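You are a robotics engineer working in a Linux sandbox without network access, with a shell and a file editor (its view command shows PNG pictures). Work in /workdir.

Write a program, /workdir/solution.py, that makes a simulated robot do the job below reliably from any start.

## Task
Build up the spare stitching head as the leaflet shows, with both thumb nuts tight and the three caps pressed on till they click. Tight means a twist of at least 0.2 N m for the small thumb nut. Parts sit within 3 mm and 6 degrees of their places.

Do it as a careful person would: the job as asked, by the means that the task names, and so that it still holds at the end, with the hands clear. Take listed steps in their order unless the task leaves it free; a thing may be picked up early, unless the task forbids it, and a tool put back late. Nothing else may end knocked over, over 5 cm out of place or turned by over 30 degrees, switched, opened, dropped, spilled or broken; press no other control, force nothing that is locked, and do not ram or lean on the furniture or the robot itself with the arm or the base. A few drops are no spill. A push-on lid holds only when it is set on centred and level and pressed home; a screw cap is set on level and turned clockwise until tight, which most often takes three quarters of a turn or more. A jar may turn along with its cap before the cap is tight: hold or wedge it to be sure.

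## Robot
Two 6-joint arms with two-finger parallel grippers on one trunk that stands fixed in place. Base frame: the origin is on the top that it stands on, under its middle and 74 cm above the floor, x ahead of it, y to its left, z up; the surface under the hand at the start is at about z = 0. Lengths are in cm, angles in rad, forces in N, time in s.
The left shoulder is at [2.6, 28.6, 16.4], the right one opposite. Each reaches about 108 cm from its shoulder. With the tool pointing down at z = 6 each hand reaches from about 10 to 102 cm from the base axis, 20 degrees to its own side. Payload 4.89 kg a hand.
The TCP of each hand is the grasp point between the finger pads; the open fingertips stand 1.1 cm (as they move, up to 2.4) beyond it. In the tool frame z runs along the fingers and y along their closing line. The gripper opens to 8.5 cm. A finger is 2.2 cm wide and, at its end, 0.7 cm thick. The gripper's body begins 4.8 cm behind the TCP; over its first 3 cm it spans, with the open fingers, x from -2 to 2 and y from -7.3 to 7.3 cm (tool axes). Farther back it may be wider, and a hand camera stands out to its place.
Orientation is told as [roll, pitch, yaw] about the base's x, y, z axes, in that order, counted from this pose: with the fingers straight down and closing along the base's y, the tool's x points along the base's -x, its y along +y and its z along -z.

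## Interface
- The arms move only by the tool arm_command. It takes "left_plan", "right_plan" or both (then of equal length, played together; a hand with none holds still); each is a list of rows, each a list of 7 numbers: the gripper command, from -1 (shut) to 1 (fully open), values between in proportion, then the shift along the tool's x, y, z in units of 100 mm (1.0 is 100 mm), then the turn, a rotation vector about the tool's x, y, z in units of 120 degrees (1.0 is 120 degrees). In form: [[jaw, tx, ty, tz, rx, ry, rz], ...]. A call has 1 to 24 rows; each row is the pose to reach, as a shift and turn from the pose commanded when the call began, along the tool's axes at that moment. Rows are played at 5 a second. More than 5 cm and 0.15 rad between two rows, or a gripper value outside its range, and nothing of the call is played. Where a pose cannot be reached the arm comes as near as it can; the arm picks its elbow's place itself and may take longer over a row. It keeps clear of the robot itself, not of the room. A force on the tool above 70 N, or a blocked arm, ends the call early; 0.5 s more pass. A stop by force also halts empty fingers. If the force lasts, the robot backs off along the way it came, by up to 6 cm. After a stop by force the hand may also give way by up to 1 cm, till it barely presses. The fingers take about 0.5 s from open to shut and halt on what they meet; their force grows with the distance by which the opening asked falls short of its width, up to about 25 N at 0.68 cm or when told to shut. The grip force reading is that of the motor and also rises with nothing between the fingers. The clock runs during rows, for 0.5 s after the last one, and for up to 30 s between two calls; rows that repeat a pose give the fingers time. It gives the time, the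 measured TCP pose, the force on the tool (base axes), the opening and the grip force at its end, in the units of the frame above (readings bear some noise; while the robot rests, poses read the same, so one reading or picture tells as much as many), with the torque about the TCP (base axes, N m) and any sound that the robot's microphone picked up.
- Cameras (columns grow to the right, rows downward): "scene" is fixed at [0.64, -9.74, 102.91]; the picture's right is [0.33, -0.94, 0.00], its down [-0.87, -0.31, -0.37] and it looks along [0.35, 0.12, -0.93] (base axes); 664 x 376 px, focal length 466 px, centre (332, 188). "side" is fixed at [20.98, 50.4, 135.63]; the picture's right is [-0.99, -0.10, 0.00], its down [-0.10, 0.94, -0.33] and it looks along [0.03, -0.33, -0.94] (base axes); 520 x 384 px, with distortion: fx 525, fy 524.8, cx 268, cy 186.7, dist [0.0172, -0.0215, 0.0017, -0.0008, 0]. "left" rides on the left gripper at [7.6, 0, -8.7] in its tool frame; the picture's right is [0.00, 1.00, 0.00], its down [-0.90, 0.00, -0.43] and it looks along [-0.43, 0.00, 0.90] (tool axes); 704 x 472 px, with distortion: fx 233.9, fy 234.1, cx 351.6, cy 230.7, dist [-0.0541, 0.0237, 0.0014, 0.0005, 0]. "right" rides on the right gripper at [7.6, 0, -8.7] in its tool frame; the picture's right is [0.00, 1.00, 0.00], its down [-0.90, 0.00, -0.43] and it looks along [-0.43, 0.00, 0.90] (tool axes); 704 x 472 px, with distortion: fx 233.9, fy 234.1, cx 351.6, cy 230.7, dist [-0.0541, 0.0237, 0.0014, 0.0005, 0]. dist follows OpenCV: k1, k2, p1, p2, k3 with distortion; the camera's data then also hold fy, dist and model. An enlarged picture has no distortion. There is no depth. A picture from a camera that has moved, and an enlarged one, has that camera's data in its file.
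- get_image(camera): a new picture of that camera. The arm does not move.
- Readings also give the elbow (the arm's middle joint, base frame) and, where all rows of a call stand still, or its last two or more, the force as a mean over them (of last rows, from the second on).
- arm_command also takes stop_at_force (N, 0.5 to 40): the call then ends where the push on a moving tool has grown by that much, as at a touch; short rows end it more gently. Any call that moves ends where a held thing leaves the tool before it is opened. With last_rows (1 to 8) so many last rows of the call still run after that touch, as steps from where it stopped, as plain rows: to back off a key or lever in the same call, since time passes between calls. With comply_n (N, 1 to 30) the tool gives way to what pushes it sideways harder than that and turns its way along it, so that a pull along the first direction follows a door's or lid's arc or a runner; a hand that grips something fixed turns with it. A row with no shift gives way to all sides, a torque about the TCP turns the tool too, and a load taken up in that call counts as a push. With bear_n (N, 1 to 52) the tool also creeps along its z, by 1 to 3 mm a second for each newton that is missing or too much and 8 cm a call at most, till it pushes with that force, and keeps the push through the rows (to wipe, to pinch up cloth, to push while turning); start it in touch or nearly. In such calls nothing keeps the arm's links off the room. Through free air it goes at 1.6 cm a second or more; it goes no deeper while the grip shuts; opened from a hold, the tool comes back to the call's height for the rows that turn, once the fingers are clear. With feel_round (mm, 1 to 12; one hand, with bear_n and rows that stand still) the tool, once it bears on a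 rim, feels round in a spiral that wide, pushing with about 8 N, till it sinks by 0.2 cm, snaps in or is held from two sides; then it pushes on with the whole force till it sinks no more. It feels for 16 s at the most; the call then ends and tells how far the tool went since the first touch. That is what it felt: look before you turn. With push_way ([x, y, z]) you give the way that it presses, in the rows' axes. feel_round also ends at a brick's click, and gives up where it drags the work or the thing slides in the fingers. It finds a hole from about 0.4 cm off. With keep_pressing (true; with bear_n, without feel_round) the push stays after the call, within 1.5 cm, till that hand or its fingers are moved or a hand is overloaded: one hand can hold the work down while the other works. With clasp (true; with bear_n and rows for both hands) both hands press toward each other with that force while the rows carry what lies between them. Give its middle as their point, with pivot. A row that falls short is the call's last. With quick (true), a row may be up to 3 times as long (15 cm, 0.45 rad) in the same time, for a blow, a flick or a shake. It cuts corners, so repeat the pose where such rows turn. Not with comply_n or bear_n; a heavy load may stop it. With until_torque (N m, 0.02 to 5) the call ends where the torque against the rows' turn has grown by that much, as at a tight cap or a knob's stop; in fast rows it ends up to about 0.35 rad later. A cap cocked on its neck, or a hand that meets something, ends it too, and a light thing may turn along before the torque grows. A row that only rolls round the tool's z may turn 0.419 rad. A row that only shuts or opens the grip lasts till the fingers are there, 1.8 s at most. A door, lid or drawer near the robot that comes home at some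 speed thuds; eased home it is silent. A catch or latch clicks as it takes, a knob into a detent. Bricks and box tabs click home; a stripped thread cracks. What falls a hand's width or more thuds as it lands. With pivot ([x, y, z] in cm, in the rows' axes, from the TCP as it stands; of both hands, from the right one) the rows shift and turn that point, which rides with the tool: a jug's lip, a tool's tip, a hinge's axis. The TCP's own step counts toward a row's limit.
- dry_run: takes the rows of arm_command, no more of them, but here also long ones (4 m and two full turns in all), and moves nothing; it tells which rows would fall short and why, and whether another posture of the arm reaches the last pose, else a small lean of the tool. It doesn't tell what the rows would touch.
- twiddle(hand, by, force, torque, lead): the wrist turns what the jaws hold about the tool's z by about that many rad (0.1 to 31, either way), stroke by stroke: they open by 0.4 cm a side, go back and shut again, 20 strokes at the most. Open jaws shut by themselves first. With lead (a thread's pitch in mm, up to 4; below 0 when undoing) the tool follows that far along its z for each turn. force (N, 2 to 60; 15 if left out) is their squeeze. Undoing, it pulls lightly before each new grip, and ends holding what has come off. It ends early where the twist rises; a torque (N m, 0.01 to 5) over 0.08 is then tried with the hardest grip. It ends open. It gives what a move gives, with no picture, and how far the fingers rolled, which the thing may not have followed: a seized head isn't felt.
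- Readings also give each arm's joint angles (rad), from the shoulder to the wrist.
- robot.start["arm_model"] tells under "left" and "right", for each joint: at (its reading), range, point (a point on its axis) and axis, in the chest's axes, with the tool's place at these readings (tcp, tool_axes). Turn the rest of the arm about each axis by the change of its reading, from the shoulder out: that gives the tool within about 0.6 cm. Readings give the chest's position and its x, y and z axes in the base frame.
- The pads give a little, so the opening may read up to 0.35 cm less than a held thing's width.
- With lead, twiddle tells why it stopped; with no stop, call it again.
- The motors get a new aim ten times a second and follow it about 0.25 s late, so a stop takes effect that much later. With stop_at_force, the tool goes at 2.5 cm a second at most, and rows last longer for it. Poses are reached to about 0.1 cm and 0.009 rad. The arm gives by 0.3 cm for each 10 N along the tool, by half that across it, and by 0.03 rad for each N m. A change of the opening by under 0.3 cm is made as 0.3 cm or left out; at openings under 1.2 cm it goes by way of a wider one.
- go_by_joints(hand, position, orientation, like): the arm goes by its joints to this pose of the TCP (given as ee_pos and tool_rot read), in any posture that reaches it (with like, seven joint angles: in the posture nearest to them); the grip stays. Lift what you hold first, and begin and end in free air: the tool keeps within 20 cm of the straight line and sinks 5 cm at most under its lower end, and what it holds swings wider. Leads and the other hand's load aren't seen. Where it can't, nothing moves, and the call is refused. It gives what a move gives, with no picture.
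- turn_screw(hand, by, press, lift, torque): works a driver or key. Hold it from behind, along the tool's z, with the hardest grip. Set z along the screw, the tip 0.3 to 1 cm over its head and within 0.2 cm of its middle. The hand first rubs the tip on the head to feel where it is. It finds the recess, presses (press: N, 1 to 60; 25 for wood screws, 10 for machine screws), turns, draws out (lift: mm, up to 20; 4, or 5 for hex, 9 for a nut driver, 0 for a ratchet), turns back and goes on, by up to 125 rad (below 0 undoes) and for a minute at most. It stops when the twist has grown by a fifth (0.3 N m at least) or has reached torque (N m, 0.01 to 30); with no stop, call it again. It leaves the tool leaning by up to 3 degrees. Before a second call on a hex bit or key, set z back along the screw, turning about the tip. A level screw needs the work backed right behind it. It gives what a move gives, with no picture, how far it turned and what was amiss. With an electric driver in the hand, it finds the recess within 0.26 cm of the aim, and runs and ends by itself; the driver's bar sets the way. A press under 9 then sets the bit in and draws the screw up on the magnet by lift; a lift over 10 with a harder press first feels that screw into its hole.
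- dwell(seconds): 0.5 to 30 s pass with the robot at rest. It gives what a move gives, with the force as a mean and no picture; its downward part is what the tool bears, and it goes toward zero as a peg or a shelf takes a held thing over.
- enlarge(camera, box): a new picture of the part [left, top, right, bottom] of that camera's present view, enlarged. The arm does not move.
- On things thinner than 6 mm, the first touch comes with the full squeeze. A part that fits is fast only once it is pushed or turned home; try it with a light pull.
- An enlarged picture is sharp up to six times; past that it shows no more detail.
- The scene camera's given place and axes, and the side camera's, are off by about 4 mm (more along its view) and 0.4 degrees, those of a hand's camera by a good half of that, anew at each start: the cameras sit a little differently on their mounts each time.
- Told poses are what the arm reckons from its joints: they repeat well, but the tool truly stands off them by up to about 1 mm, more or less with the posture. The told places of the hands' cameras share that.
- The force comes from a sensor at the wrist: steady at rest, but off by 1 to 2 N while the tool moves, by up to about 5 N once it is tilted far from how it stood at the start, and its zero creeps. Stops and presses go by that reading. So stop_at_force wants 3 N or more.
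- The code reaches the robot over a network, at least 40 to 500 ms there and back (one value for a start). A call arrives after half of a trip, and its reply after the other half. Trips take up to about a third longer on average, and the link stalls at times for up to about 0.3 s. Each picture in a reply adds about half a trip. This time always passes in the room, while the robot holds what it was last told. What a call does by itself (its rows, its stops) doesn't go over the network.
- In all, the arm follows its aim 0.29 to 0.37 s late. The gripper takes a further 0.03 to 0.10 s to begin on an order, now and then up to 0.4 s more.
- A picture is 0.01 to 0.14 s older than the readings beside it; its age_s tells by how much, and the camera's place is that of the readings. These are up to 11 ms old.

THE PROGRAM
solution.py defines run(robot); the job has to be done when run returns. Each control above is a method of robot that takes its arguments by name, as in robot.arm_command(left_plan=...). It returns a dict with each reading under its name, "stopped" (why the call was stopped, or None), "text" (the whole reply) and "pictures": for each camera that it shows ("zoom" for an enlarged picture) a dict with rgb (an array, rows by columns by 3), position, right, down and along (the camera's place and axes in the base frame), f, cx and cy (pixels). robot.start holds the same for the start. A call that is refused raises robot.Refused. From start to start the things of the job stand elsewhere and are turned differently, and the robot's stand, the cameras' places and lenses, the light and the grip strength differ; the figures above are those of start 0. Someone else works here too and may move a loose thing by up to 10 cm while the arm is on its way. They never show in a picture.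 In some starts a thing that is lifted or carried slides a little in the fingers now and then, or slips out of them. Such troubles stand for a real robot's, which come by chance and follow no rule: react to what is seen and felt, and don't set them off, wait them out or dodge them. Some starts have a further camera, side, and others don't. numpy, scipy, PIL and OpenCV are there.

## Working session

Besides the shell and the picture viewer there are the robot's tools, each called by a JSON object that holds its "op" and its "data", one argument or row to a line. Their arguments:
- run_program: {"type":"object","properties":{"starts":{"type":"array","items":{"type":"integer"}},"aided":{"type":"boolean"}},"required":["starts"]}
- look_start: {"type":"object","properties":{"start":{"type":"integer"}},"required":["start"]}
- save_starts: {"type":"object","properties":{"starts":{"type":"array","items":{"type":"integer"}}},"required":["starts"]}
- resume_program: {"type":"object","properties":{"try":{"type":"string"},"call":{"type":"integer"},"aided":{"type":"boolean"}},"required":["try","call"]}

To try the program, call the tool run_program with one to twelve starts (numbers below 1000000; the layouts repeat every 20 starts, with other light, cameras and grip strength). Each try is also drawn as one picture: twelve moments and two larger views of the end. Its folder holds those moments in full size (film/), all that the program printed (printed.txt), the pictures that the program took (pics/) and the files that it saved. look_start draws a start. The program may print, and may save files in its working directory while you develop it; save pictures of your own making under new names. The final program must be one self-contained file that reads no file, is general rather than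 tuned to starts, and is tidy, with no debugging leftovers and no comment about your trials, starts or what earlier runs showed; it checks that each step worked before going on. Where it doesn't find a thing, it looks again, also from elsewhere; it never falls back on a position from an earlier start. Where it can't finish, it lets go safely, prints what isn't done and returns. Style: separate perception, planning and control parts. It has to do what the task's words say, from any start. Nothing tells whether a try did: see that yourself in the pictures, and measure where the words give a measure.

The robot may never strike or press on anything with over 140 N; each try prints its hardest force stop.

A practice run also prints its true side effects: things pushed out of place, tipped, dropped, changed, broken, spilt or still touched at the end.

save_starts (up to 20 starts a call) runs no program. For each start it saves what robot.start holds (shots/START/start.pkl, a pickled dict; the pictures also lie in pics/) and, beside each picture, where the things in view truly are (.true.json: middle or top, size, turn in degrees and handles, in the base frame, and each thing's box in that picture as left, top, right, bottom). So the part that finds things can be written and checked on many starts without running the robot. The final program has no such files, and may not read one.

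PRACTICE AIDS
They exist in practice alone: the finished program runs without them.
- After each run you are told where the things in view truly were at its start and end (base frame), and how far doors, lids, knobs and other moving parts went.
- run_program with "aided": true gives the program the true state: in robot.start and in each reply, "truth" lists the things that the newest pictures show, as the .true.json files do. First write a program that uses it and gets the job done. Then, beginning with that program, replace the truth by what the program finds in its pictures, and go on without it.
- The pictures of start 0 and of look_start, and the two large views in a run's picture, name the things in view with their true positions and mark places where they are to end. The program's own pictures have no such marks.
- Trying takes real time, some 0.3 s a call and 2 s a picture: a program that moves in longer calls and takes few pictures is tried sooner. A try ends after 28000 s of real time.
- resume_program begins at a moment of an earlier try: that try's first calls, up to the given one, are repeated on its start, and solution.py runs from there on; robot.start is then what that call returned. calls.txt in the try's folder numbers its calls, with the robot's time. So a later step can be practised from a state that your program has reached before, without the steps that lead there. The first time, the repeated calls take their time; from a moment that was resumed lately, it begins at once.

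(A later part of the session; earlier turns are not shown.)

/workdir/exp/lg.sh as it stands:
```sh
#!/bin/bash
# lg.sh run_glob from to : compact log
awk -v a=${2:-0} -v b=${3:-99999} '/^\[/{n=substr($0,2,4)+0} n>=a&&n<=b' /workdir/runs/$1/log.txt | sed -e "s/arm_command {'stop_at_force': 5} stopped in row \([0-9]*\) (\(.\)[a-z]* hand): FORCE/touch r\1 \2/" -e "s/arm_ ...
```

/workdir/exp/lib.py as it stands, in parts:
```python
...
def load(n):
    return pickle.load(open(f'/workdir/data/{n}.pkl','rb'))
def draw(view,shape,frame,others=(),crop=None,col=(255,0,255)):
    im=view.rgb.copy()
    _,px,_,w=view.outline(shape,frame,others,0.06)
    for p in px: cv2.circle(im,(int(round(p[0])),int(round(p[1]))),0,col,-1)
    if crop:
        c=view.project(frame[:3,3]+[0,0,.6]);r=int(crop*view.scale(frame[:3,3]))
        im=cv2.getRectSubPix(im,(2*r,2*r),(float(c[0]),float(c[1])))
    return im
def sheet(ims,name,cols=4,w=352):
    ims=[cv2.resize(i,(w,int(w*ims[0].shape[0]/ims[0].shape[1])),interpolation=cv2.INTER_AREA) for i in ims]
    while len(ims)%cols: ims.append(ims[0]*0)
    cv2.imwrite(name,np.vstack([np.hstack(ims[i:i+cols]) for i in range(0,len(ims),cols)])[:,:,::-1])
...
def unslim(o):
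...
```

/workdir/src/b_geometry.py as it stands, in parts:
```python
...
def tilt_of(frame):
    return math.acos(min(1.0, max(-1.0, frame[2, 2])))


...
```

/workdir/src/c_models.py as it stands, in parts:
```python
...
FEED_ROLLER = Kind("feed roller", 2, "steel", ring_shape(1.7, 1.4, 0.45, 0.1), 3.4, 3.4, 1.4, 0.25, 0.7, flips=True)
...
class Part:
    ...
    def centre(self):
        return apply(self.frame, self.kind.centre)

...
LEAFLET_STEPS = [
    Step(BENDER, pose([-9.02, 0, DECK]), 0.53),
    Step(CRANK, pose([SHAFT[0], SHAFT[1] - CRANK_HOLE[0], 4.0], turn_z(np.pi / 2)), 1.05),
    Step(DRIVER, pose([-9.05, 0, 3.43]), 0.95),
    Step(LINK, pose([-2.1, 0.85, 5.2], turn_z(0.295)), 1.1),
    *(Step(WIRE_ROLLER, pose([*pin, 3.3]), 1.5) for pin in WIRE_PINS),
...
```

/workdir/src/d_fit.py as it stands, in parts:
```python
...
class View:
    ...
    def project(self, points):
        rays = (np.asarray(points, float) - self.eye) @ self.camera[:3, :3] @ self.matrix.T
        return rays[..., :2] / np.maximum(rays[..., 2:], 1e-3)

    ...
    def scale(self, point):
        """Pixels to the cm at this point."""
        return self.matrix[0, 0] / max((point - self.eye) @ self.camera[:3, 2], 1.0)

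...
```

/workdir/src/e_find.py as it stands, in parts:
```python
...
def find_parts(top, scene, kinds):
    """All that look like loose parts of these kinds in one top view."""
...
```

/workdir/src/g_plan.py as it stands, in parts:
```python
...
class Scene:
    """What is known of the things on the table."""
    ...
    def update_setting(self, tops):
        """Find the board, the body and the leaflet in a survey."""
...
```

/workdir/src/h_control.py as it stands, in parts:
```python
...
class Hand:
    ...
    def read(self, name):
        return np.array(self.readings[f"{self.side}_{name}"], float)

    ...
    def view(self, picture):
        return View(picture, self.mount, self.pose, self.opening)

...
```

{"op": "run_program", "data": {
  "starts": [220,202,204,205,206,208,209,210,211,213,214,236],
  "aided": true
}}

```text
start 220: the program ran to its end; ended at 2031 s after 941 calls; force stops 0; side effects: none; picture: runs/018_start220/film.png
truly, at the start (base frame, cm): stitching head body middle [27.1, 8.0, 5.0], turned -90.0 degrees; black bender bar middle [44.9, 39.7, 1.9], turned 35.0 degrees; blue driver bar middle [34.6, 35.7, 2.7], turned -109.0 degrees; yellow crank arm middle [45.9, 12.2, 2.6], turned 175.0 degrees; bronze drive link middle [22.1, 35.0, 2.3], turned -90.0 degrees; steel feed roller middle [42.5, -6.0, 1.9], turned 149.0 degrees; steel feed roller middle [48.8, -22.5, 1.6], turned 61.0 degrees; white wire roller middle [47.1, 4.8, 1.8], turned -89.0 degrees; white wire roller middle [49.9, -26.2, 0.8], turned -88.0 degrees; white wire roller middle [26.7, -24.2, 1.8], turned -164.0 degrees; green face plate middle [28.6, 35.0, 2.3], turned -90.0 degrees; wire swivel middle [46.3, 17.3, 2.4], turned -154.0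 degrees; red crank cap middle [36.1, -2.7, 1.8], turned -164.0 degrees; black roller cap middle [15.1, -26.5, 0.6], turned 105.0 degrees; small thumb nut middle [42.0, -29.3, 1.9], turned -180.0 degrees; black roller cap middle [20.7, -10.4, 1.8], turned -167.0 degrees
truly, at the end (base frame, cm): stitching head body middle [27.1, 8.0, 5.0], turned -90.0 degrees; black bender bar middle [27.1, 17.0, 4.9], turned -90.0 degrees; blue driver bar middle [27.1, 16.9, 6.1], turned -90.0 degrees; yellow crank arm middle [27.8, 7.3, 6.6], turned -90.0 degrees; bronze drive link middle [28.0, 10.0, 6.8], turned -73.0 degrees; steel feed roller middle [28.8, 1.9, 5.5], turned 149.0 degrees; steel feed roller middle [25.4, 2.0, 5.5], turned 111.0 degrees; white wire roller middle [28.0, -2.2, 5.1], turned -44.0 degrees; white wire roller middle [28.0, -6.2, 5.1], turned -91.0 degrees; white wire roller middle [26.2, -4.2, 5.1], turned -149.0 degrees; green face plate middle [27.1, 19.0, 6.9], turned -180.0 degrees; wire swivel middle [27.1, 19.0, 7.7], turned -154.0 degrees; red crank cap middle [28.8, 7.3, 7.9], turned -164.0 degrees; black roller cap middle [25.4, 2.0, 6.9], turned 59.0 degrees; small thumb nut middle [23.1, 19.0, 8.0], turned -169.0 degrees; black roller cap middle [28.9, 2.0, 6.9], turned -152.0 degrees
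[423] the left hand did not get there: stopped in row 5 (left hand): the held thing left the tool; the commanded pose is now the measured one; looking again
[471] the feed roller is not where it was seen; looking again
[534] the right hand did not get there: stopped in row 5 (right hand): the held thing left the tool; the commanded pose is now the measured one; looking aga
[638] the roller cap is not where it was seen; looking again
[841] the right hand did not get there: stopped in row 7 (right hand): the held thing left the tool; the commanded pose is now the measured one; looking aga
[941] the stitching head is built up

start 202: the program ran to its end; ended at 1401 s after 685 calls; force stops 0; side effects: none; picture: runs/018_start202/film.png
truly, at the start (base frame, cm): stitching head body middle [32.1, 13.0, 5.0], turned -90.0 degrees; black bender bar middle [52.4, 45.3, 1.9], turned 35.0 degrees; blue driver bar middle [46.8, 36.0, 2.7], turned -159.0 degrees; yellow crank arm middle [47.1, 23.6, 2.6], turned -80.0 degrees; bronze drive link middle [27.1, 40.0, 2.3], turned -90.0 degrees; steel feed roller middle [41.6, -1.7, 1.9], turned -48.0 degrees; steel feed roller middle [34.3, -17.4, 1.9], turned -39.0 degrees; white wire roller middle [46.3, 18.6, 1.8], turned 101.0 degrees; white wire roller middle [51.2, -14.1, 1.8], turned -53.0 degrees; white wire roller middle [47.2, -14.6, 1.8], turned 13.0 degrees; green face plate middle [33.6, 40.0, 2.3], turned -90.0 degrees; wire swivel middle [42.6, 5.0, 2.4], turned 107.0 degrees; red crank cap middle [42.2, 27.2, 1.8], turned 19.0 degrees; black roller cap middle [16.3, -0.3, 0.6], turned 138.0 degrees; small thumb nut middle [52.8, -19.4, 1.9], turned 45.0 degrees; black roller cap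 middle [21.9, -17.2, 1.8], turned 28.0 degrees
truly, at the end (base frame, cm): stitching head body middle [32.1, 13.0, 5.0], turned -90.0 degrees; black bender bar middle [32.1, 22.0, 4.9], turned 90.0 degrees; blue driver bar middle [32.1, 22.0, 6.1], turned -90.0 degrees; yellow crank arm middle [32.8, 12.3, 6.6], turned -91.0 degrees; bronze drive link middle [32.9, 15.1, 6.8], turned -73.0 degrees; steel feed roller middle [33.8, 7.0, 5.5], turned -32.0 degrees; steel feed roller middle [30.4, 7.1, 5.5], turned -64.0 degrees; white wire roller middle [33.0, 2.8, 5.1], turned 100.0 degrees; white wire roller middle [33.0, -1.2, 5.1], turned -99.0 degrees; white wire roller middle [31.2, 0.8, 5.1], turned 87.0 degrees; green face plate middle [32.1, 24.0, 6.9], turned -180.0 degrees; wire swivel middle [32.1, 24.1, 7.7], turned 107.0 degrees; red crank cap middle [33.8, 12.2, 7.9], turned -5.0 degrees; black roller cap middle [33.9, 7.0, 6.9], turned 122.0 degrees; small thumb nut middle [28.1, 24.0, 8.0], turned 75.0 degrees; black roller cap middle [30.4, 7.0, 6.9], turned 57.0 degrees
[519] the left hand did not get there: stopped in row 5 (left hand): the held thing left the tool; the commanded pose is now the measured one; looking again
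[685] the stitching head is built up

start 204: the program ran to its end; ended at 1441 s after 731 calls; force stops 0; side effects: none; picture: runs/018_start204/film.png
truly, at the start (base frame, cm): stitching head body middle [26.6, 9.3, 5.0], turned 92.0 degrees; black bender bar middle [44.6, 30.5, 1.9], turned 94.0 degrees; blue driver bar middle [30.7, 44.9, 2.7], turned 165.0 degrees; yellow crank arm middle [36.0, 8.8, 2.6], turned -92.0 degrees; bronze drive link middle [22.1, 35.0, 2.3], turned -90.0 degrees; steel feed roller middle [38.0, -8.6, 1.9], turned 113.0 degrees; steel feed roller middle [44.9, -27.1, 1.9], turned 31.0 degrees; white wire roller middle [35.4, -3.3, 1.8], turned 126.0 degrees; white wire roller middle [39.6, -31.7, 1.8], turned -173.0 degrees; white wire roller middle [27.3, -11.4, 1.8], turned -92.0 degrees; green face plate middle [28.6, 35.0, 2.3], turned -90.0 degrees; wire swivel middle [35.6, 15.8, 2.4], turned 34.0 degrees; red crank cap middle [39.4, -2.8, 1.8], turned -176.0 degrees; black roller cap middle [17.5, -30.2, 1.8], turned -79.0 degrees; small thumb nut middle [47.9, -18.6, 1.9], turned -119.0 degrees; black roller cap middle [22.8, -9.9, 1.8], turned -93.0 degrees
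truly, at the end (base frame, cm): stitching head body middle [26.7, 9.3, 5.0], turned 92.0 degrees; black bender bar middle [26.9, 0.3, 4.9], turned 92.0 degrees; blue driver bar middle [26.9, 0.3, 6.1], turned 92.0 degrees; yellow crank arm middle [25.9, 10.0, 6.6], turned 92.0 degrees; bronze drive link middle [25.9, 7.2, 6.8], turned -72.0 degrees; steel feed roller middle [24.7, 15.3, 5.5], turned 129.0 degrees; steel feed roller middle [28.3, 15.4, 5.5], turned 48.0 degrees; white wire roller middle [27.2, 21.6, 5.1], turned -158.0 degrees; white wire roller middle [25.3, 23.4, 5.1], turned -65.0 degrees; white wire roller middle [25.4, 19.4, 5.1], turned -60.0 degrees; green face plate middle [27.1, -1.7, 6.9], turned -178.0 degrees; wire swivel middle [27.2, -1.7, 7.7], turned 21.0 degrees; red crank cap middle [24.9, 9.9, 7.9], turned -98.0 degrees; black roller cap middle [28.2, 15.4, 6.9], turned -33.0 degrees; small thumb nut middle [31.0, -1.5, 8.0], turned -98.0 degrees; black roller cap middle [24.7, 15.3, 6.9], turned -77.0 degrees
[320] the feed roller is not where it was seen; looking again
[354] the feed roller is not where it was seen; looking again
[731] the stitching head is built up

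start 205: the program ran to its end; ended at 1341 s after 656 calls; force stops 0; side effects: none; picture: runs/018_start205/film.png
truly, at the start (base frame, cm): stitching head body middle [31.9, 11.1, 5.0], turned -90.0 degrees; black bender bar middle [46.9, 42.0, 1.9], turned -74.0 degrees; blue driver bar middle [40.4, 38.2, 2.7], turned -90.0 degrees; yellow crank arm middle [40.8, -0.7, 2.6], turned 140.0 degrees; bronze drive link middle [26.9, 38.1, 2.3], turned -90.0 degrees; steel feed roller middle [48.4, -4.5, 1.9], turned -56.0 degrees; steel feed roller middle [49.6, -21.4, 1.9], turned 96.0 degrees; white wire roller middle [51.5, 1.3, 1.8], turned -43.0 degrees; white wire roller middle [40.4, -13.2, 1.8], turned -104.0 degrees; white wire roller middle [32.9, -6.9, 1.8], turned 110.0 degrees; green face plate middle [33.4, 38.1, 2.3], turned -90.0 degrees; wire swivel middle [43.0, -5.7, 2.4], turned 142.0 degrees; red crank cap middle [51.5, 22.0, 1.8], turned -146.0 degrees; black roller cap middle [17.4, -8.0, 0.6], turned -60.0 degrees; small thumb nut middle [43.9, -28.3, 1.9], turned 157.0 degrees; black roller cap middle [27.1, -7.4, 1.8], turned -61.0 degrees
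truly, at the end (base frame, cm): stitching head body middle [31.9, 11.1, 5.0], turned -90.0 degrees; black bender bar middle [31.9, 20.1, 4.9], turned -90.0 degrees; blue driver bar middle [32.0, 20.2, 6.1], turned -90.0 degrees; yellow crank arm middle [32.6, 10.4, 6.6], turned -90.0 degrees; bronze drive link middle [32.8, 13.3, 6.8], turned -73.0 degrees; steel feed roller middle [33.6, 5.2, 5.5], turned -41.0 degrees; steel feed roller middle [30.2, 5.2, 5.5], turned 95.0 degrees; white wire roller middle [32.8, -3.0, 5.1], turned 31.0 degrees; white wire roller middle [32.9, 1.0, 5.1], turned -89.0 degrees; white wire roller middle [31.0, -1.0, 5.1], turned 125.0 degrees; green face plate middle [31.9, 22.1, 6.9], turned 180.0 degrees; wire swivel middle [31.9, 22.2, 7.7], turned 172.0 degrees; red crank cap middle [33.6, 10.4, 7.9], turned -160.0 degrees; black roller cap middle [30.2, 5.1, 6.9], turned -47.0 degrees; small thumb nut middle [35.9, 22.2, 8.0], turned 169.0 degrees; black roller cap middle [33.7, 5.2, 6.9], turned -68.0 degrees
[656] the stitching head is built up

start 206: the program ran to its end; ended at 1476 s after 712 calls; force stops 1, the hardest at 76 N; side effects: none; picture: runs/018_start206/film.png
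truly, at the start (base frame, cm): stitching head body middle [27.1, 13.0, 5.0], turned -90.0 degrees; black bender bar middle [34.2, 39.6, 1.9], turned -89.0 degrees; blue driver bar middle [46.6, 37.7, 2.7], turned -80.0 degrees; yellow crank arm middle [43.7, 18.0, 2.6], turned 29.0 degrees; bronze drive link middle [22.1, 40.0, 2.3], turned -90.0 degrees; steel feed roller middle [36.5, 5.2, 1.9], turned -143.0 degrees; steel feed roller middle [39.9, -27.3, 1.9], turned 26.0 degrees; white wire roller middle [39.4, 10.0, 1.8], turned -155.0 degrees; white wire roller middle [43.3, -17.5, 1.8], turned -90.0 degrees; white wire roller middle [43.8, -21.5, 1.8], turned -95.0 degrees; green face plate middle [28.6, 40.0, 2.3], turned -90.0 degrees; wire swivel middle [35.8, -0.4, 2.4], turned 30.0 degrees; red crank cap middle [45.8, -0.6, 1.8], turned -135.0 degrees; black roller cap middle [19.4, -3.9, 1.8], turned 98.0 degrees; small thumb nut middle [27.5, -6.2, 1.9], turned 88.0 degrees; black roller cap middle [25.1, -14.1, 1.8], turned -173.0 degrees
truly, at the end (base frame, cm): stitching head body middle [27.1, 13.0, 5.0], turned -90.0 degrees; black bender bar middle [27.1, 22.0, 4.9], turned -90.0 degrees; blue driver bar middle [27.1, 22.0, 6.1], turned -89.0 degrees; yellow crank arm middle [27.8, 12.3, 6.6], turned -90.0 degrees; bronze drive link middle [28.0, 15.0, 6.8], turned -73.0 degrees; steel feed roller middle [28.9, 7.0, 5.5], turned -144.0 degrees; steel feed roller middle [25.3, 7.0, 5.5], turned 41.0 degrees; white wire roller middle [26.2, 0.8, 5.1], turned -109.0 degrees; white wire roller middle [28.0, 2.7, 5.1], turned -60.0 degrees; white wire roller middle [28.0, -1.2, 5.1], turned -139.0 degrees; green face plate middle [27.1,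 24.0, 6.9], turned -180.0 degrees; wire swivel middle [27.0, 23.9, 7.7], turned 76.0 degrees; red crank cap middle [28.8, 12.3, 7.9], turned -135.0 degrees; black roller cap middle [28.9, 7.0, 6.9], turned 98.0 degrees; small thumb nut middle [31.1, 24.0, 8.0], turned 79.0 degrees; black roller cap middle [25.4, 7.0, 6.9], turned -156.0 degrees
[104] the bender bar does not sit right yet
[712] the stitching head is built up

start 208: the program ran to its end; ended at 1252 s after 649 calls; force stops 0; side effects: none; picture: runs/018_start208/film.png
truly, at the start (base frame, cm): stitching head body middle [32.1, 13.0, 5.0], turned -90.0 degrees; black bender bar middle [52.8, 40.1, 1.9], turned -166.0 degrees; blue driver bar middle [39.3, 38.7, 2.7], turned -109.0 degrees; yellow crank arm middle [45.7, 5.4, 2.6], turned 41.0 degrees; bronze drive link middle [27.1, 40.0, 2.3], turned -90.0 degrees; steel feed roller middle [49.8, -4.7, 1.9], turned -77.0 degrees; steel feed roller middle [46.9, -26.6, 1.9], turned -60.0 degrees; white wire roller middle [40.4, 16.6, 1.8], turned -159.0 degrees; white wire roller middle [53.0, -22.1, 1.8], turned -104.0 degrees; white wire roller middle [38.1, -22.4, 1.8], turned -24.0 degrees; green face plate middle [33.6, 40.0, 2.3], turned -90.0 degrees; wire swivel middle [44.2, 10.4, 2.4], turned -136.0 degrees; red crank cap middle [45.8, 26.5, 1.8], turned -158.0 degrees; black roller cap middle [15.6, 17.4, 0.6], turned -42.0 degrees; small thumb nut middle [34.3, -16.2, 1.9], turned 80.0 degrees; black roller cap middle [23.9, 7.8, 1.8], turned 134.0 degrees
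truly, at the end (base frame, cm): stitching head body middle [32.1, 13.0, 5.0], turned -90.0 degrees; black bender bar middle [32.1, 22.0, 4.9], turned -90.0 degrees; blue driver bar middle [32.1, 22.0, 6.1], turned -90.0 degrees; yellow crank arm middle [32.8, 12.3, 6.6], turned -90.0 degrees; bronze drive link middle [33.0, 15.1, 6.8], turned -73.0 degrees; steel feed roller middle [33.8, 7.1, 5.5], turned -62.0 degrees; steel feed roller middle [30.4, 7.0, 5.5], turned -46.0 degrees; white wire roller middle [31.2, 0.8, 5.1], turned -173.0 degrees; white wire roller middle [33.0, -1.2, 5.1], turned -150.0 degrees; white wire roller middle [33.0, 2.8, 5.1], turned 5.0 degrees; green face plate middle [32.0, 24.0, 6.9], turned 180.0 degrees; wire swivel middle [32.1, 24.1, 7.7], turned -137.0 degrees; red crank cap middle [33.8, 12.3, 7.9], turned -166.0 degrees; black roller cap middle [30.4, 7.0, 6.9], turned -72.0 degrees; small thumb nut middle [36.1, 24.0, 8.0], turned 120.0 degrees; black roller cap middle [33.9, 7.0, 6.9], turned 163.0 degrees
[649] the stitching head is built up

start 209: the program ran to its end; ended at 1210 s after 647 calls; force stops 0; side effects: none; picture: runs/018_start209/film.png
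truly, at the start (base frame, cm): stitching head body middle [32.1, 3.0, 5.0], turned -90.0 degrees; black bender bar middle [54.1, 32.2, 1.6], turned 69.0 degrees; blue driver bar middle [41.4, 39.8, 2.7], turned -68.0 degrees; yellow crank arm middle [41.2, -4.2, 2.6], turned -76.0 degrees; bronze drive link middle [27.1, 30.0, 2.3], turned -90.0 degrees; steel feed roller middle [45.3, -14.0, 1.9], turned -108.0 degrees; steel feed roller middle [51.0, -35.4, 1.9], turned 52.0 degrees; white wire roller middle [50.7, -10.9, 1.8], turned 11.0 degrees; white wire roller middle [42.6, -30.4, 1.8], turned 154.0 degrees; white wire roller middle [31.5, -34.2, 1.8], turned -36.0 degrees; green face plate middle [33.6, 30.0, 2.3], turned -90.0 degrees; wire swivel middle [50.5, 16.3, 2.4], turned -150.0 degrees; red crank cap middle [51.1, -14.1, 1.8], turned -115.0 degrees; black roller cap middle [22.1, -5.6, 1.8], turned 121.0 degrees; small thumb nut middle [33.7, -19.4, 1.9], turned 134.0 degrees; black roller cap middle [4.8, -10.8, 0.6], turned -77.0 degrees
truly, at the end (base frame, cm): stitching head body middle [32.1, 3.0, 5.0], turned -90.0 degrees; black bender bar middle [32.1, 12.1, 4.9], turned -90.0 degrees; blue driver bar middle [32.1, 12.1, 6.1], turned -90.0 degrees; yellow crank arm middle [32.8, 2.3, 6.6], turned -90.0 degrees; bronze drive link middle [33.0, 5.2, 6.8], turned -73.0 degrees; steel feed roller middle [33.9, -3.0, 5.5], turned -108.0 degrees; steel feed roller middle [30.4, -3.0, 5.5], turned 82.0 degrees; white wire roller middle [31.2, -9.2, 5.1], turned 41.0 degrees; white wire roller middle [33.1, -7.2, 5.1], turned -175.0 degrees; white wire roller middle [33.0, -11.1, 5.1], turned -21.0 degrees; green face plate middle [32.1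, 14.0, 6.9], turned 180.0 degrees; wire swivel middle [32.1, 14.0, 7.7], turned -150.0 degrees; red crank cap middle [33.8, 2.3, 7.9], turned -93.0 degrees; black roller cap middle [33.9, -3.0, 6.9], turned 122.0 degrees; small thumb nut middle [36.1, 14.0, 8.0], turned 149.0 degrees; black roller cap middle [30.4, -3.0, 6.9], turned -77.0 degrees
[647] the stitching head is built up

start 210: the program ran to its end; ended at 1593 s after 772 calls; force stops 0; side effects: none; picture: runs/018_start210/film.png
truly, at the start (base frame, cm): stitching head body middle [27.1, 13.0, 5.0], turned -90.0 degrees; black bender bar middle [43.7, 40.0, 1.9], turned -94.0 degrees; blue driver bar middle [35.3, 49.1, 2.7], turned 20.0 degrees; yellow crank arm middle [38.7, 9.6, 2.6], turned 138.0 degrees; bronze drive link middle [22.1, 40.0, 2.3], turned -90.0 degrees; steel feed roller middle [46.0, -8.6, 1.9], turned -176.0 degrees; steel feed roller middle [49.4, -19.0, 1.4], turned -88.0 degrees; white wire roller middle [46.3, 13.9, 1.8], turned -61.0 degrees; white wire roller middle [36.6, -22.5, 1.8], turned -104.0 degrees; white wire roller middle [28.7, -17.2, 1.8], turned 35.0 degrees; green face plate middle [28.6, 40.0, 2.3], turned -90.0 degrees; wire swivel middle [38.3, -0.8, 2.4], turned 151.0 degrees; red crank cap middle [45.6, 30.1, 1.8], turned 150.0 degrees; black roller cap middle [10.9, 9.6, 0.6], turned 113.0 degrees; small thumb nut middle [34.3, -14.2, 1.9], turned -97.0 degrees; black roller cap middle [12.9, -18.8, 0.6], turned 53.0 degrees
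truly, at the end (base frame, cm): stitching head body middle [27.1, 13.0, 5.0], turned -90.0 degrees; black bender bar middle [27.1, 22.0, 4.9], turned 90.0 degrees; blue driver bar middle [27.1, 22.0, 6.1], turned -90.0 degrees; yellow crank arm middle [27.8, 12.2, 6.6], turned -91.0 degrees; bronze drive link middle [28.0, 15.1, 6.8], turned -73.0 degrees; steel feed roller middle [28.8, 6.9, 5.5], turned -177.0 degrees; steel feed roller middle [25.4, 7.0, 5.5], turned -106.0 degrees; white wire roller middle [26.2, 0.8, 5.1], turned -15.0 degrees; white wire roller middle [28.0, 2.8, 5.1], turned -73.0 degrees; white wire roller middle [28.0, -1.2, 5.1], turned 51.0 degrees; green face plate middle [27.1, 23.9, 6.9], turned -180.0 degrees; wire swivel middle [27.1, 24.0, 7.7], turned -164.0 degrees; red crank cap middle [28.8, 12.2, 7.9], turned 120.0 degrees; black roller cap middle [28.9, 7.0, 6.9], turned 128.0 degrees; small thumb nut middle [31.1, 24.0, 8.0], turned -53.0 degrees; black roller cap middle [25.4, 7.0, 6.9], turned 83.0 degrees
[318] the feed roller is not where it was seen; looking again
[349] the feed roller is not where it was seen; looking again
[506] the roller cap is not where it was seen; looking again
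[772] the stitching head is built up

start 211: the program ran to its end; ended at 1235 s after 904 calls; force stops 0; side effects: none; picture: runs/018_start211/film.png
truly, at the start (base frame, cm): stitching head body middle [27.1, 3.0, 5.0], turned -90.0 degrees; black bender bar middle [44.6, 39.3, 1.9], turned -154.0 degrees; blue driver bar middle [35.6, 30.0, 2.7], turned -90.0 degrees; yellow crank arm middle [36.8, 20.6, 2.6], turned -165.0 degrees; bronze drive link middle [22.1, 30.0, 2.3], turned -90.0 degrees; steel feed roller middle [36.7, -12.7, 1.9], turned 5.0 degrees; steel feed roller middle [48.7, -24.9, 1.6], turned 120.0 degrees; white wire roller middle [45.8, 6.9, 1.8], turned 33.0 degrees; white wire roller middle [47.6, -33.0, 1.8], turned 95.0 degrees; white wire roller middle [36.1, -32.3, 1.8], turned 25.0 degrees; green face plate middle [28.6, 30.0, 2.3], turned -90.0 degrees; wire swivel middle [41.7, -12.4, 2.4], turned 35.0 degrees; red crank cap middle [46.8, -1.3, 1.8], turned -133.0 degrees; black roller cap middle [15.0, -29.9, 0.6], turned 77.0 degrees; small thumb nut middle [34.3, -25.7, 1.9], turned -58.0 degrees; black roller cap middle [21.9, -23.8, 1.8], turned -117.0 degrees
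truly, at the end (base frame, cm): stitching head body middle [27.1, 3.0, 5.0], turned -90.0 degrees; black bender bar middle [27.1, 12.0, 4.9], turned 90.0 degrees; blue driver bar middle [27.1, 12.0, 6.1], turned -90.0 degrees; yellow crank arm middle [27.8, 2.3, 6.6], turned -90.0 degrees; bronze drive link middle [28.0, 5.1, 6.8], turned -74.0 degrees; steel feed roller middle [28.8, -3.0, 5.5], turned 10.0 degrees; steel feed roller middle [48.7, -24.9, 1.6], turned 121.0 degrees; white wire roller middle [28.0, -7.2, 5.1], turned 33.0 degrees; white wire roller middle [28.0, -11.2, 5.1], turned 65.0 degrees; white wire roller middle [26.2, -9.2, 5.1], turned 115.0 degrees; green face plate middle [28.6, 30.0, 2.3], turned -90.0 degrees; wire swivel middle [41.7, -12.4, 2.4], turned 35.0 degrees; red crank cap middle [46.8, -1.3, 1.8], turned -133.0 degrees; black roller cap middle [15.0, -29.9, 0.6], turned 77.0 degrees; small thumb nut middle [34.3, -25.7, 1.9], turned -58.0 degrees; black roller cap middle [21.9, -23.8, 1.8], turned -117.0 degrees
[103] the bender bar does not sit right yet
[377] the right hand did not get there: stopped in row 7 (right hand): the held thing left the tool; the commanded pose is now the measured one; looking aga
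[445] the feed roller is not where it was seen; looking again
[478] the feed roller is not where it was seen; looking again
[586] the feed roller is not where it was seen; looking again
[620] the feed roller is not where it was seen; looking again
[654] the feed roller is not where it was seen; looking again
[685] the feed roller is not where it was seen; looking again
[793] the feed roller is not where it was seen; looking again
[827] the feed roller is not where it was seen; looking again
[867] the feed roller is not where it was seen; looking again
[898] the feed roller is not where it was seen; looking again
[904] not done: feed roller, roller cap, roller cap, crank cap, face plate, thumb nut, thumb nut, wire swivel

start 213: the program ran to its end; ended at 1509 s after 791 calls; force stops 0; side effects: none; picture: runs/018_start213/film.png
truly, at the start (base frame, cm): stitching head body middle [32.1, 13.0, 5.0], turned -90.0 degrees; black bender bar middle [50.1, 43.6, 1.9], turned 87.0 degrees; blue driver bar middle [40.6, 40.0, 2.7], turned -90.0 degrees; yellow crank arm middle [49.1, 18.7, 2.6], turned 65.0 degrees; bronze drive link middle [27.1, 40.0, 2.3], turned -90.0 degrees; steel feed roller middle [46.0, -1.0, 1.9], turned -65.0 degrees; steel feed roller middle [51.4, -14.9, 1.9], turned 30.0 degrees; white wire roller middle [39.6, -8.0, 1.8], turned -90.0 degrees; white wire roller middle [48.9, -23.4, 1.8], turned -119.0 degrees; white wire roller middle [36.7, -10.0, 1.8], turned -5.0 degrees; green face plate middle [33.6, 40.0, 2.3], turned -90.0 degrees; wire swivel middle [43.8, 24.9, 2.4], turned -160.0 degrees; red crank cap middle [43.5, 14.6, 1.8], turned 116.0 degrees; black roller cap middle [19.2, -8.7, 0.6],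 turned 1.0 degrees; small thumb nut middle [33.0, -13.6, 1.9], turned -90.0 degrees; black roller cap middle [17.9, 5.4, 0.6], turned -6.0 degrees
truly, at the end (base frame, cm): stitching head body middle [32.1, 13.0, 5.0], turned -90.0 degrees; black bender bar middle [32.1, 22.0, 4.9], turned 90.0 degrees; blue driver bar middle [32.1, 21.9, 6.1], turned -91.0 degrees; yellow crank arm middle [32.8, 12.3, 6.6], turned -90.0 degrees; bronze drive link middle [32.9, 15.1, 6.8], turned -72.0 degrees; steel feed roller middle [33.8, 7.1, 5.5], turned -50.0 degrees; steel feed roller middle [30.4, 7.1, 5.5], turned 23.0 degrees; white wire roller middle [31.2, 0.8, 5.1], turned -30.0 degrees; white wire roller middle [33.0, -1.2, 5.1], turned -13.0 degrees; white wire roller middle [33.0, 2.8, 5.1], turned 10.0 degrees; green face plate middle [32.1, 24.0, 6.9], turned -180.0 degrees; wire swivel middle [32.0, 24.0, 7.7], turned -174.0 degrees; red crank cap middle [33.7, 12.3, 7.9], turned 87.0 degrees; black roller cap middle [30.3, 7.0, 6.9], turned 34.0 degrees; small thumb nut middle [36.1, 24.0, 8.0], turned -78.0 degrees; black roller cap middle [33.9, 7.0, 7.0], turned -57.0 degrees
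[791] the stitching head is built up

start 214: the program ran to its end; ended at 1313 s after 670 calls; force stops 0; side effects: none; picture: runs/018_start214/film.png
truly, at the start (base frame, cm): stitching head body middle [32.1, 13.0, 5.0], turned -90.0 degrees; black bender bar middle [53.9, 39.9, 1.8], turned -158.0 degrees; blue driver bar middle [43.8, 49.2, 2.7], turned -91.0 degrees; yellow crank arm middle [40.8, -7.0, 2.6], turned -14.0 degrees; bronze drive link middle [27.1, 40.0, 2.3], turned -90.0 degrees; steel feed roller middle [44.7, -0.1, 1.9], turned 98.0 degrees; steel feed roller middle [33.2, -10.8, 1.9], turned 155.0 degrees; white wire roller middle [40.7, 10.5, 1.8], turned -14.0 degrees; white wire roller middle [44.0, -22.7, 1.8], turned -32.0 degrees; white wire roller middle [37.0, -16.6, 1.8], turned -172.0 degrees; green face plate middle [33.6, 40.0, 2.3], turned -90.0 degrees; wire swivel middle [40.2, 27.6, 2.4], turned -177.0 degrees; red crank cap middle [45.4, -5.1, 1.8], turned -8.0 degrees; black roller cap middle [30.2, -22.5, 1.8], turned 75.0 degrees; small thumb nut middle [37.2, -22.8, 1.9], turned -112.0 degrees; black roller cap middle [22.5, -8.9, 1.8], turned 20.0 degrees
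truly, at the end (base frame, cm): stitching head body middle [32.1, 13.0, 5.0], turned -90.0 degrees; black bender bar middle [32.0, 22.0, 4.9], turned 90.0 degrees; blue driver bar middle [32.0, 21.8, 6.1], turned -90.0 degrees; yellow crank arm middle [32.8, 12.3, 6.6], turned -91.0 degrees; bronze drive link middle [32.8, 15.0, 6.8], turned -72.0 degrees; steel feed roller middle [33.9, 7.0, 5.5], turned 105.0 degrees; steel feed roller middle [30.4, 7.0, 5.5], turned 140.0 degrees; white wire roller middle [31.3, 0.8, 5.1], turned 46.0 degrees; white wire roller middle [33.0, -1.2, 5.1], turned -77.0 degrees; white wire roller middle [33.1, 2.8, 5.1], turned -143.0 degrees; green face plate middle [32.0, 24.0, 6.9], turned 180.0 degrees; wire swivel middle [32.1, 23.9, 7.7], turned 168.0 degrees; red crank cap middle [33.8, 12.3, 7.9], turned 0.0 degrees; black roller cap middle [30.3, 7.0, 6.9], turned 106.0 degrees; small thumb nut middle [36.1, 24.0, 8.0], turned -85.0 degrees; black roller cap middle [33.8, 7.0, 6.9], turned 51.0 degrees
[670] the stitching head is built up

start 236: the program ran to its end; ended at 1548 s after 774 calls; force stops 0; side effects: none; picture: runs/018_start236/film.png
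truly, at the start (base frame, cm): stitching head body middle [27.1, 8.0, 5.0], turned -90.0 degrees; black bender bar middle [49.4, 37.0, 1.4], turned -88.0 degrees; blue driver bar middle [39.3, 41.7, 2.7], turned -44.0 degrees; yellow crank arm middle [42.7, 0.0, 2.6], turned 51.0 degrees; bronze drive link middle [22.1, 35.0, 2.3], turned -90.0 degrees; steel feed roller middle [41.4, -6.4, 1.9], turned -2.0 degrees; steel feed roller middle [37.0, -22.4, 1.9], turned 33.0 degrees; white wire roller middle [38.4, -2.1, 1.8], turned 162.0 degrees; white wire roller middle [43.4, -16.6, 1.8], turned -124.0 degrees; white wire roller middle [49.7, -23.0, 0.8], turned -88.0 degrees; green face plate middle [28.6, 35.0, 2.3], turned -90.0 degrees; wire swivel middle [37.8, 4.4, 2.4], turned -107.0 degrees; red crank cap middle [44.8, 25.7, 1.8], turned -113.0 degrees; black roller cap middle [14.9, -8.2, 0.6], turned -55.0 degrees; small thumb nut middle [34.1, -29.8, 1.9], turned -111.0 degrees; black roller cap middle [13.4, -4.7, 0.6], turned -39.0 degrees
truly, at the end (base frame, cm): stitching head body middle [27.1, 8.0, 5.0], turned -90.0 degrees; black bender bar middle [27.1, 17.0, 4.9], turned -90.0 degrees; blue driver bar middle [27.1, 17.0, 6.1], turned -90.0 degrees; yellow crank arm middle [27.8, 7.3, 6.6], turned -90.0 degrees; bronze drive link middle [27.9, 10.1, 6.8], turned -72.0 degrees; steel feed roller middle [28.9, 2.0, 5.5], turned 21.0 degrees; steel feed roller middle [25.4, 2.0, 5.5], turned 32.0 degrees; white wire roller middle [26.2, -4.2, 5.1], turned -137.0 degrees; white wire roller middle [28.0, -2.2, 5.1], turned -92.0 degrees; white wire roller middle [28.0, -6.2, 5.1], turned -118.0 degrees; green face plate middle [27.2, 19.0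, 6.9], turned -179.0 degrees; wire swivel middle [27.1, 19.1, 7.7], turned -93.0 degrees; red crank cap middle [28.8, 7.3, 7.9], turned -158.0 degrees; black roller cap middle [25.4, 2.0, 6.9], turned -103.0 degrees; small thumb nut middle [31.1, 19.0, 8.0], turned -70.0 degrees; black roller cap middle [28.9, 2.0, 6.9], turned -69.0 degrees
[774] the stitching head is built up
```

```bash
cd /workdir; W=230; export W; exp/lg.sh 018_start206 | grep -B6 -A5 -i "70 N\|force on\|overload" | cut -c1-260 | head -30; echo; exp/lg.sh 018_start206 60 130; echo 211; exp/lg.sh 018_start211 365 480 | grep -v "dry\|measure"
```

```text
[ 104] inspect bender bar [ 0.13 -0.06 0.29] 3.6 0.73 331
[ 112] locate bender bar [27.14 21.88 5.16] moved [-0.02 -0.05 0.11] tilt 4 score 0.81
[ 119] picked left gap 4.6 cost -0.77 lean 4 op 3.2 F 36.4 held [ 0.71 -0. 2.35]
[ 123] measure_hold [-0.05 -0.01 -0. ] [0. 0. 0.] 0.79
[ 124] measure_body [-0.03 0. -0.01] 0.72
[ 126] touch r19 l
[ 127] feel [-0.05, -0.02, -0.58] | stops so far: 1, the hardest at 76 N | stopped in row 3 (left hand): the force on the tool passed its limit at 76 N (the readings are from after the stop)
[ 127] inserted [ 0.06 0. -0.12]
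[ 128] arm_command {} stops so far: 1, the hardest at 76 N
[ 129] arm_command {} stops so far: 1, the hardest at 76 N
[ 132] arm_command {} stops so far: 1, the hardest at 76 N
[ 136] arm_command {} stops so far: 1, the hardest at 76 N

[ 71] locate bender bar [34.17 39.52 1.89] moved [ 0.03 0. -0. ] tilt 3 score 0.84
[ 79] picked left gap 4.6 cost -1.51 lean 3 op 3.2 F 36.4 held [ 0.02 -0. 2.35]
[ 84] measure_hold [-0.2 0.03 0.07] [0. 0. 0.] 0.83
[ 85] measure_body [ 0.08 -0.1 0.02] 0.67
[ 90] measure_hold [ 0.1 -0.05 0.01] [0. 0. 0.] 0.78
[ 91] measure_body [ 0.01 -0.01 0.01] 0.84
[ 93] touch r19 l
[ 94] feel [0.06, 0.07, -0.32] ok
[ 94] inserted [-0.01 0.02 0.12]
[ 104] >> the bender bar does not sit right yet
[ 104] inspect bender bar [ 0.13 -0.06 0.29] 3.6 0.73 331
[ 112] locate bender bar [27.14 21.88 5.16] moved [-0.02 -0.05 0.11] tilt 4 score 0.81
[ 119] picked left gap 4.6 cost -0.77 lean 4 op 3.2 F 36.4 held [ 0.71 -0. 2.35]
[ 123] measure_hold [-0.05 -0.01 -0. ] [0. 0. 0.] 0.79
[ 124] measure_body [-0.03 0. -0.01] 0.72
[ 126] touch r19 l
[ 127] feel [-0.05, -0.02, -0.58] | stops so far: 1, the hardest at 76 N | stopped in row 3 (left hand): the force on the tool passed its limit at 76 N (the readings are from after the stop)
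[ 127] inserted [ 0.06 0. -0.12]
[ 128] arm_command {} stops so far: 1, the hardest at 76 N
[ 129] arm_command {} stops so far: 1, the hardest at 76 N
211
[ 369] locate feed roller [ 36.68 -12.65 1.91] moved [0.05 0.08 0.01] tilt 0 score 0.69
[ 377] arm_command {} stopped in row 7 (right hand): the held thing left the tool
[ 403] setting [32.02 2.9 ] [26.97 2.98 1.2 ] 0.84
[ 403] survey body [26.97 2.98 1.2 ] -90 leaf [(array([49.2 , -0.41]), array([-17.69, 24.31]))] 
crank cap 46.7,-1.5 0.97 t2; face plate 28.6,29.8 0.89 t1; feed roller 36.4,-12.7 0.84 t3; feed roller 49.9,-10.1 0.76 t99; roller cap 21.8,-23.8 0.99 t2; roller cap 14.9,-29.9 0.79 t1; swivel's holder 41.6,3.8 0.86 t1; thumb nut 
[ 411] locate feed roller [ 36.44 -12.76 1.96] moved [ 0.07 -0.07 0.06] tilt 0 score 0.9
[ 419] picked left gap 4.8 cost -1.65 lean 0 op 3.35 F 33.5 held [ 0.04 -0. 1.88]
[ 427] touch r7 l
[ 427] inserted [ 0.02 -0.01 -0. ]
[ 437] inspect feed roller [ 0.02 -0.02 0.05] 0.5 0.86 766
[ 437] >> fitted the feed roller
[ 445] locate feed roller [51.15 -9.45 0.55] moved [ 1.28 0.63 -1.05] tilt 88 score 0.31
[ 445] >> the feed roller is not where it was seen; looking again
[ 468] setting [32.03 2.98] [27. 2.95 1.2 ] 0.83
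[ 468] survey body [27. 2.95 1.2 ] -90 leaf [(array([49.2 , -4.22]), array([-14.03, 29.62]))] 
crank cap 46.6,-1.3 0.97 t1; face plate 28.5,29.6 0.91 t2; feed roller 3.4,23.0 0.77 t95; roller cap 21.8,-23.8 0.84 t2; roller cap 14.9,-30.0 0.79 t1; swivel's holder 41.5,3.9 0.86 t3; thumb nut 34.2,-25.7 0.92 t1; thumb nut 26.9
[ 478] locate feed roller [ 3.72 24.5 1.91] moved [0.33 1.52 0.27] tilt 89 score 0.02
[ 478] >> the feed roller is not where it was seen; looking again
```

```bash
cd /workdir; cat >> exp/lib.py <<'EOF'
def rd(name): return sorted(glob.glob(f'/workdir/runs/*{name}'))[-1]+'/'
def pk(run,name): return unslim(pickle.load(open(sorted(glob.glob(rd(run)+f'*{name}*.pkl'))[0],'rb')))
def scene_of(tops,nfit=0):
    s=Scene();s.fitted={st:st.seat for st in LEAFLET_STEPS[:nfit]};s.update_setting(tops);return s
def crop(view,point,r,size=200):
    c=view.project(np.array(point,float));k=int(r*view.scale(np.array(point,float)))
    return cv2.resize(cv2.getRectSubPix(view.rgb,(2*k,2*k),(float(c[0]),float(c[1]))),(size,size),interpolation=cv2.INTER_CUBIC)
def label(im,t):
    im=im.copy();cv2.putText(im,t,(2,12),0,.42,(0,0,0),3);cv2.putText(im,t,(2,12),0,.42,(255,255,0),1);return im
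EOF
cat > exp/e2.py <<'EOF'
exec(open('/workdir/exp/lib.py').read())
ims=[]
for run,n,nf in (('018_start211','0403',7),('018_start210','_survey',0),('018_start204','_survey',0)):
    tops=pk(run,n+'_survey' if n[0]=='0' else n)[0];s=scene_of(tops,nf)
    ps=[(p,t) for t in tops for p in find_parts(t,s,[FEED_ROLLER])]
    for p,t in sorted(ps,key=lambda q:-q[0].score)[:12]:
        ims.append(label(cv2.resize(draw(t.view,p.kind.shape,p.frame,crop=3.5),(200,200),interpolation=cv2.INTER_CUBIC),f'{p.centre[0]:.0f},{p.centre[1]:.0f} {p.score:.2f} t{np.degrees(tilt_of(p.frame)):.0f}'))
    while len(ims)%12: ims.append(ims[0]*0)
sheet(ims,'v/a.png',12,130)
EOF
python3 exp/e2.py; grep -h "is not where" -B1 runs/018_*/log.txt | grep locate | cut -c1-130
```

```text
[ 320]    locate feed roller [50.66  1.89  1.5 ] moved [-0.33 -0.12 -0.13] tilt 85 score 0.49
[ 354]    locate feed roller [49.54  5.61  1.97] moved [-1.25  1.35  0.36] tilt 88 score 0.27
[ 318]    locate feed roller [50.34 -0.22  1.93] moved [ 0.4  -1.44  0.29] tilt 88 score 0.27
[ 349]    locate feed roller [48.69  5.76  0.76] moved [-1.24  1.05 -0.85] tilt 89 score 0.33
[ 506]    locate roller cap [51.68 -7.62  1.5 ] moved [-1.46 -0.01  0.59] tilt 77 score 0.44
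[ 445]    locate feed roller [51.15 -9.45  0.55] moved [ 1.28  0.63 -1.05] tilt 88 score 0.31
[ 478]    locate feed roller [ 3.72 24.5   1.91] moved [0.33 1.52 0.27] tilt 89 score 0.02
[ 586]    locate feed roller [-7.65 23.41  2.44] moved [-1.57 -1.37  0.75] tilt 89 score 0.04
[ 620]    locate feed roller [ 51.11 -17.12   2.26] moved [ 1.19 -1.6   0.62] tilt 88 score 0.42
[ 654]    locate feed roller [ 48.69 -13.18   0.8 ] moved [-1.15  0.72 -0.8 ] tilt 89 score 0.45
[ 685]    locate feed roller [ 48.69 -12.79   0.78] moved [-1.27 -1.52 -0.89] tilt 89 score 0.43
[ 793]    locate feed roller [-7.86 23.61  1.97] moved [-1.52 -1.26  0.27] tilt 88 score 0.04
[ 827]    locate feed roller [ 49.97 -15.32   1.81] moved [ 0.05 -0.01  0.17] tilt 81 score 0.33
[ 867]    locate feed roller [  1.61 -26.11   1.58] moved [-1.43 -1.48 -0.06] tilt 90 score 0.01
[ 898]    locate feed roller [ 48.69 -10.65   0.85] moved [-1.26  0.74 -0.82] tilt 89 score 0.39
[ 471]    locate feed roller [  4.01 -25.98   1.61] moved [ 1.13 -1.47 -0.03] tilt 88 score 0.04
[ 638]    locate roller cap [ 56.76 -16.88   1.42] moved [0.49 0.23 0.55] tilt 78 score 0.41
```

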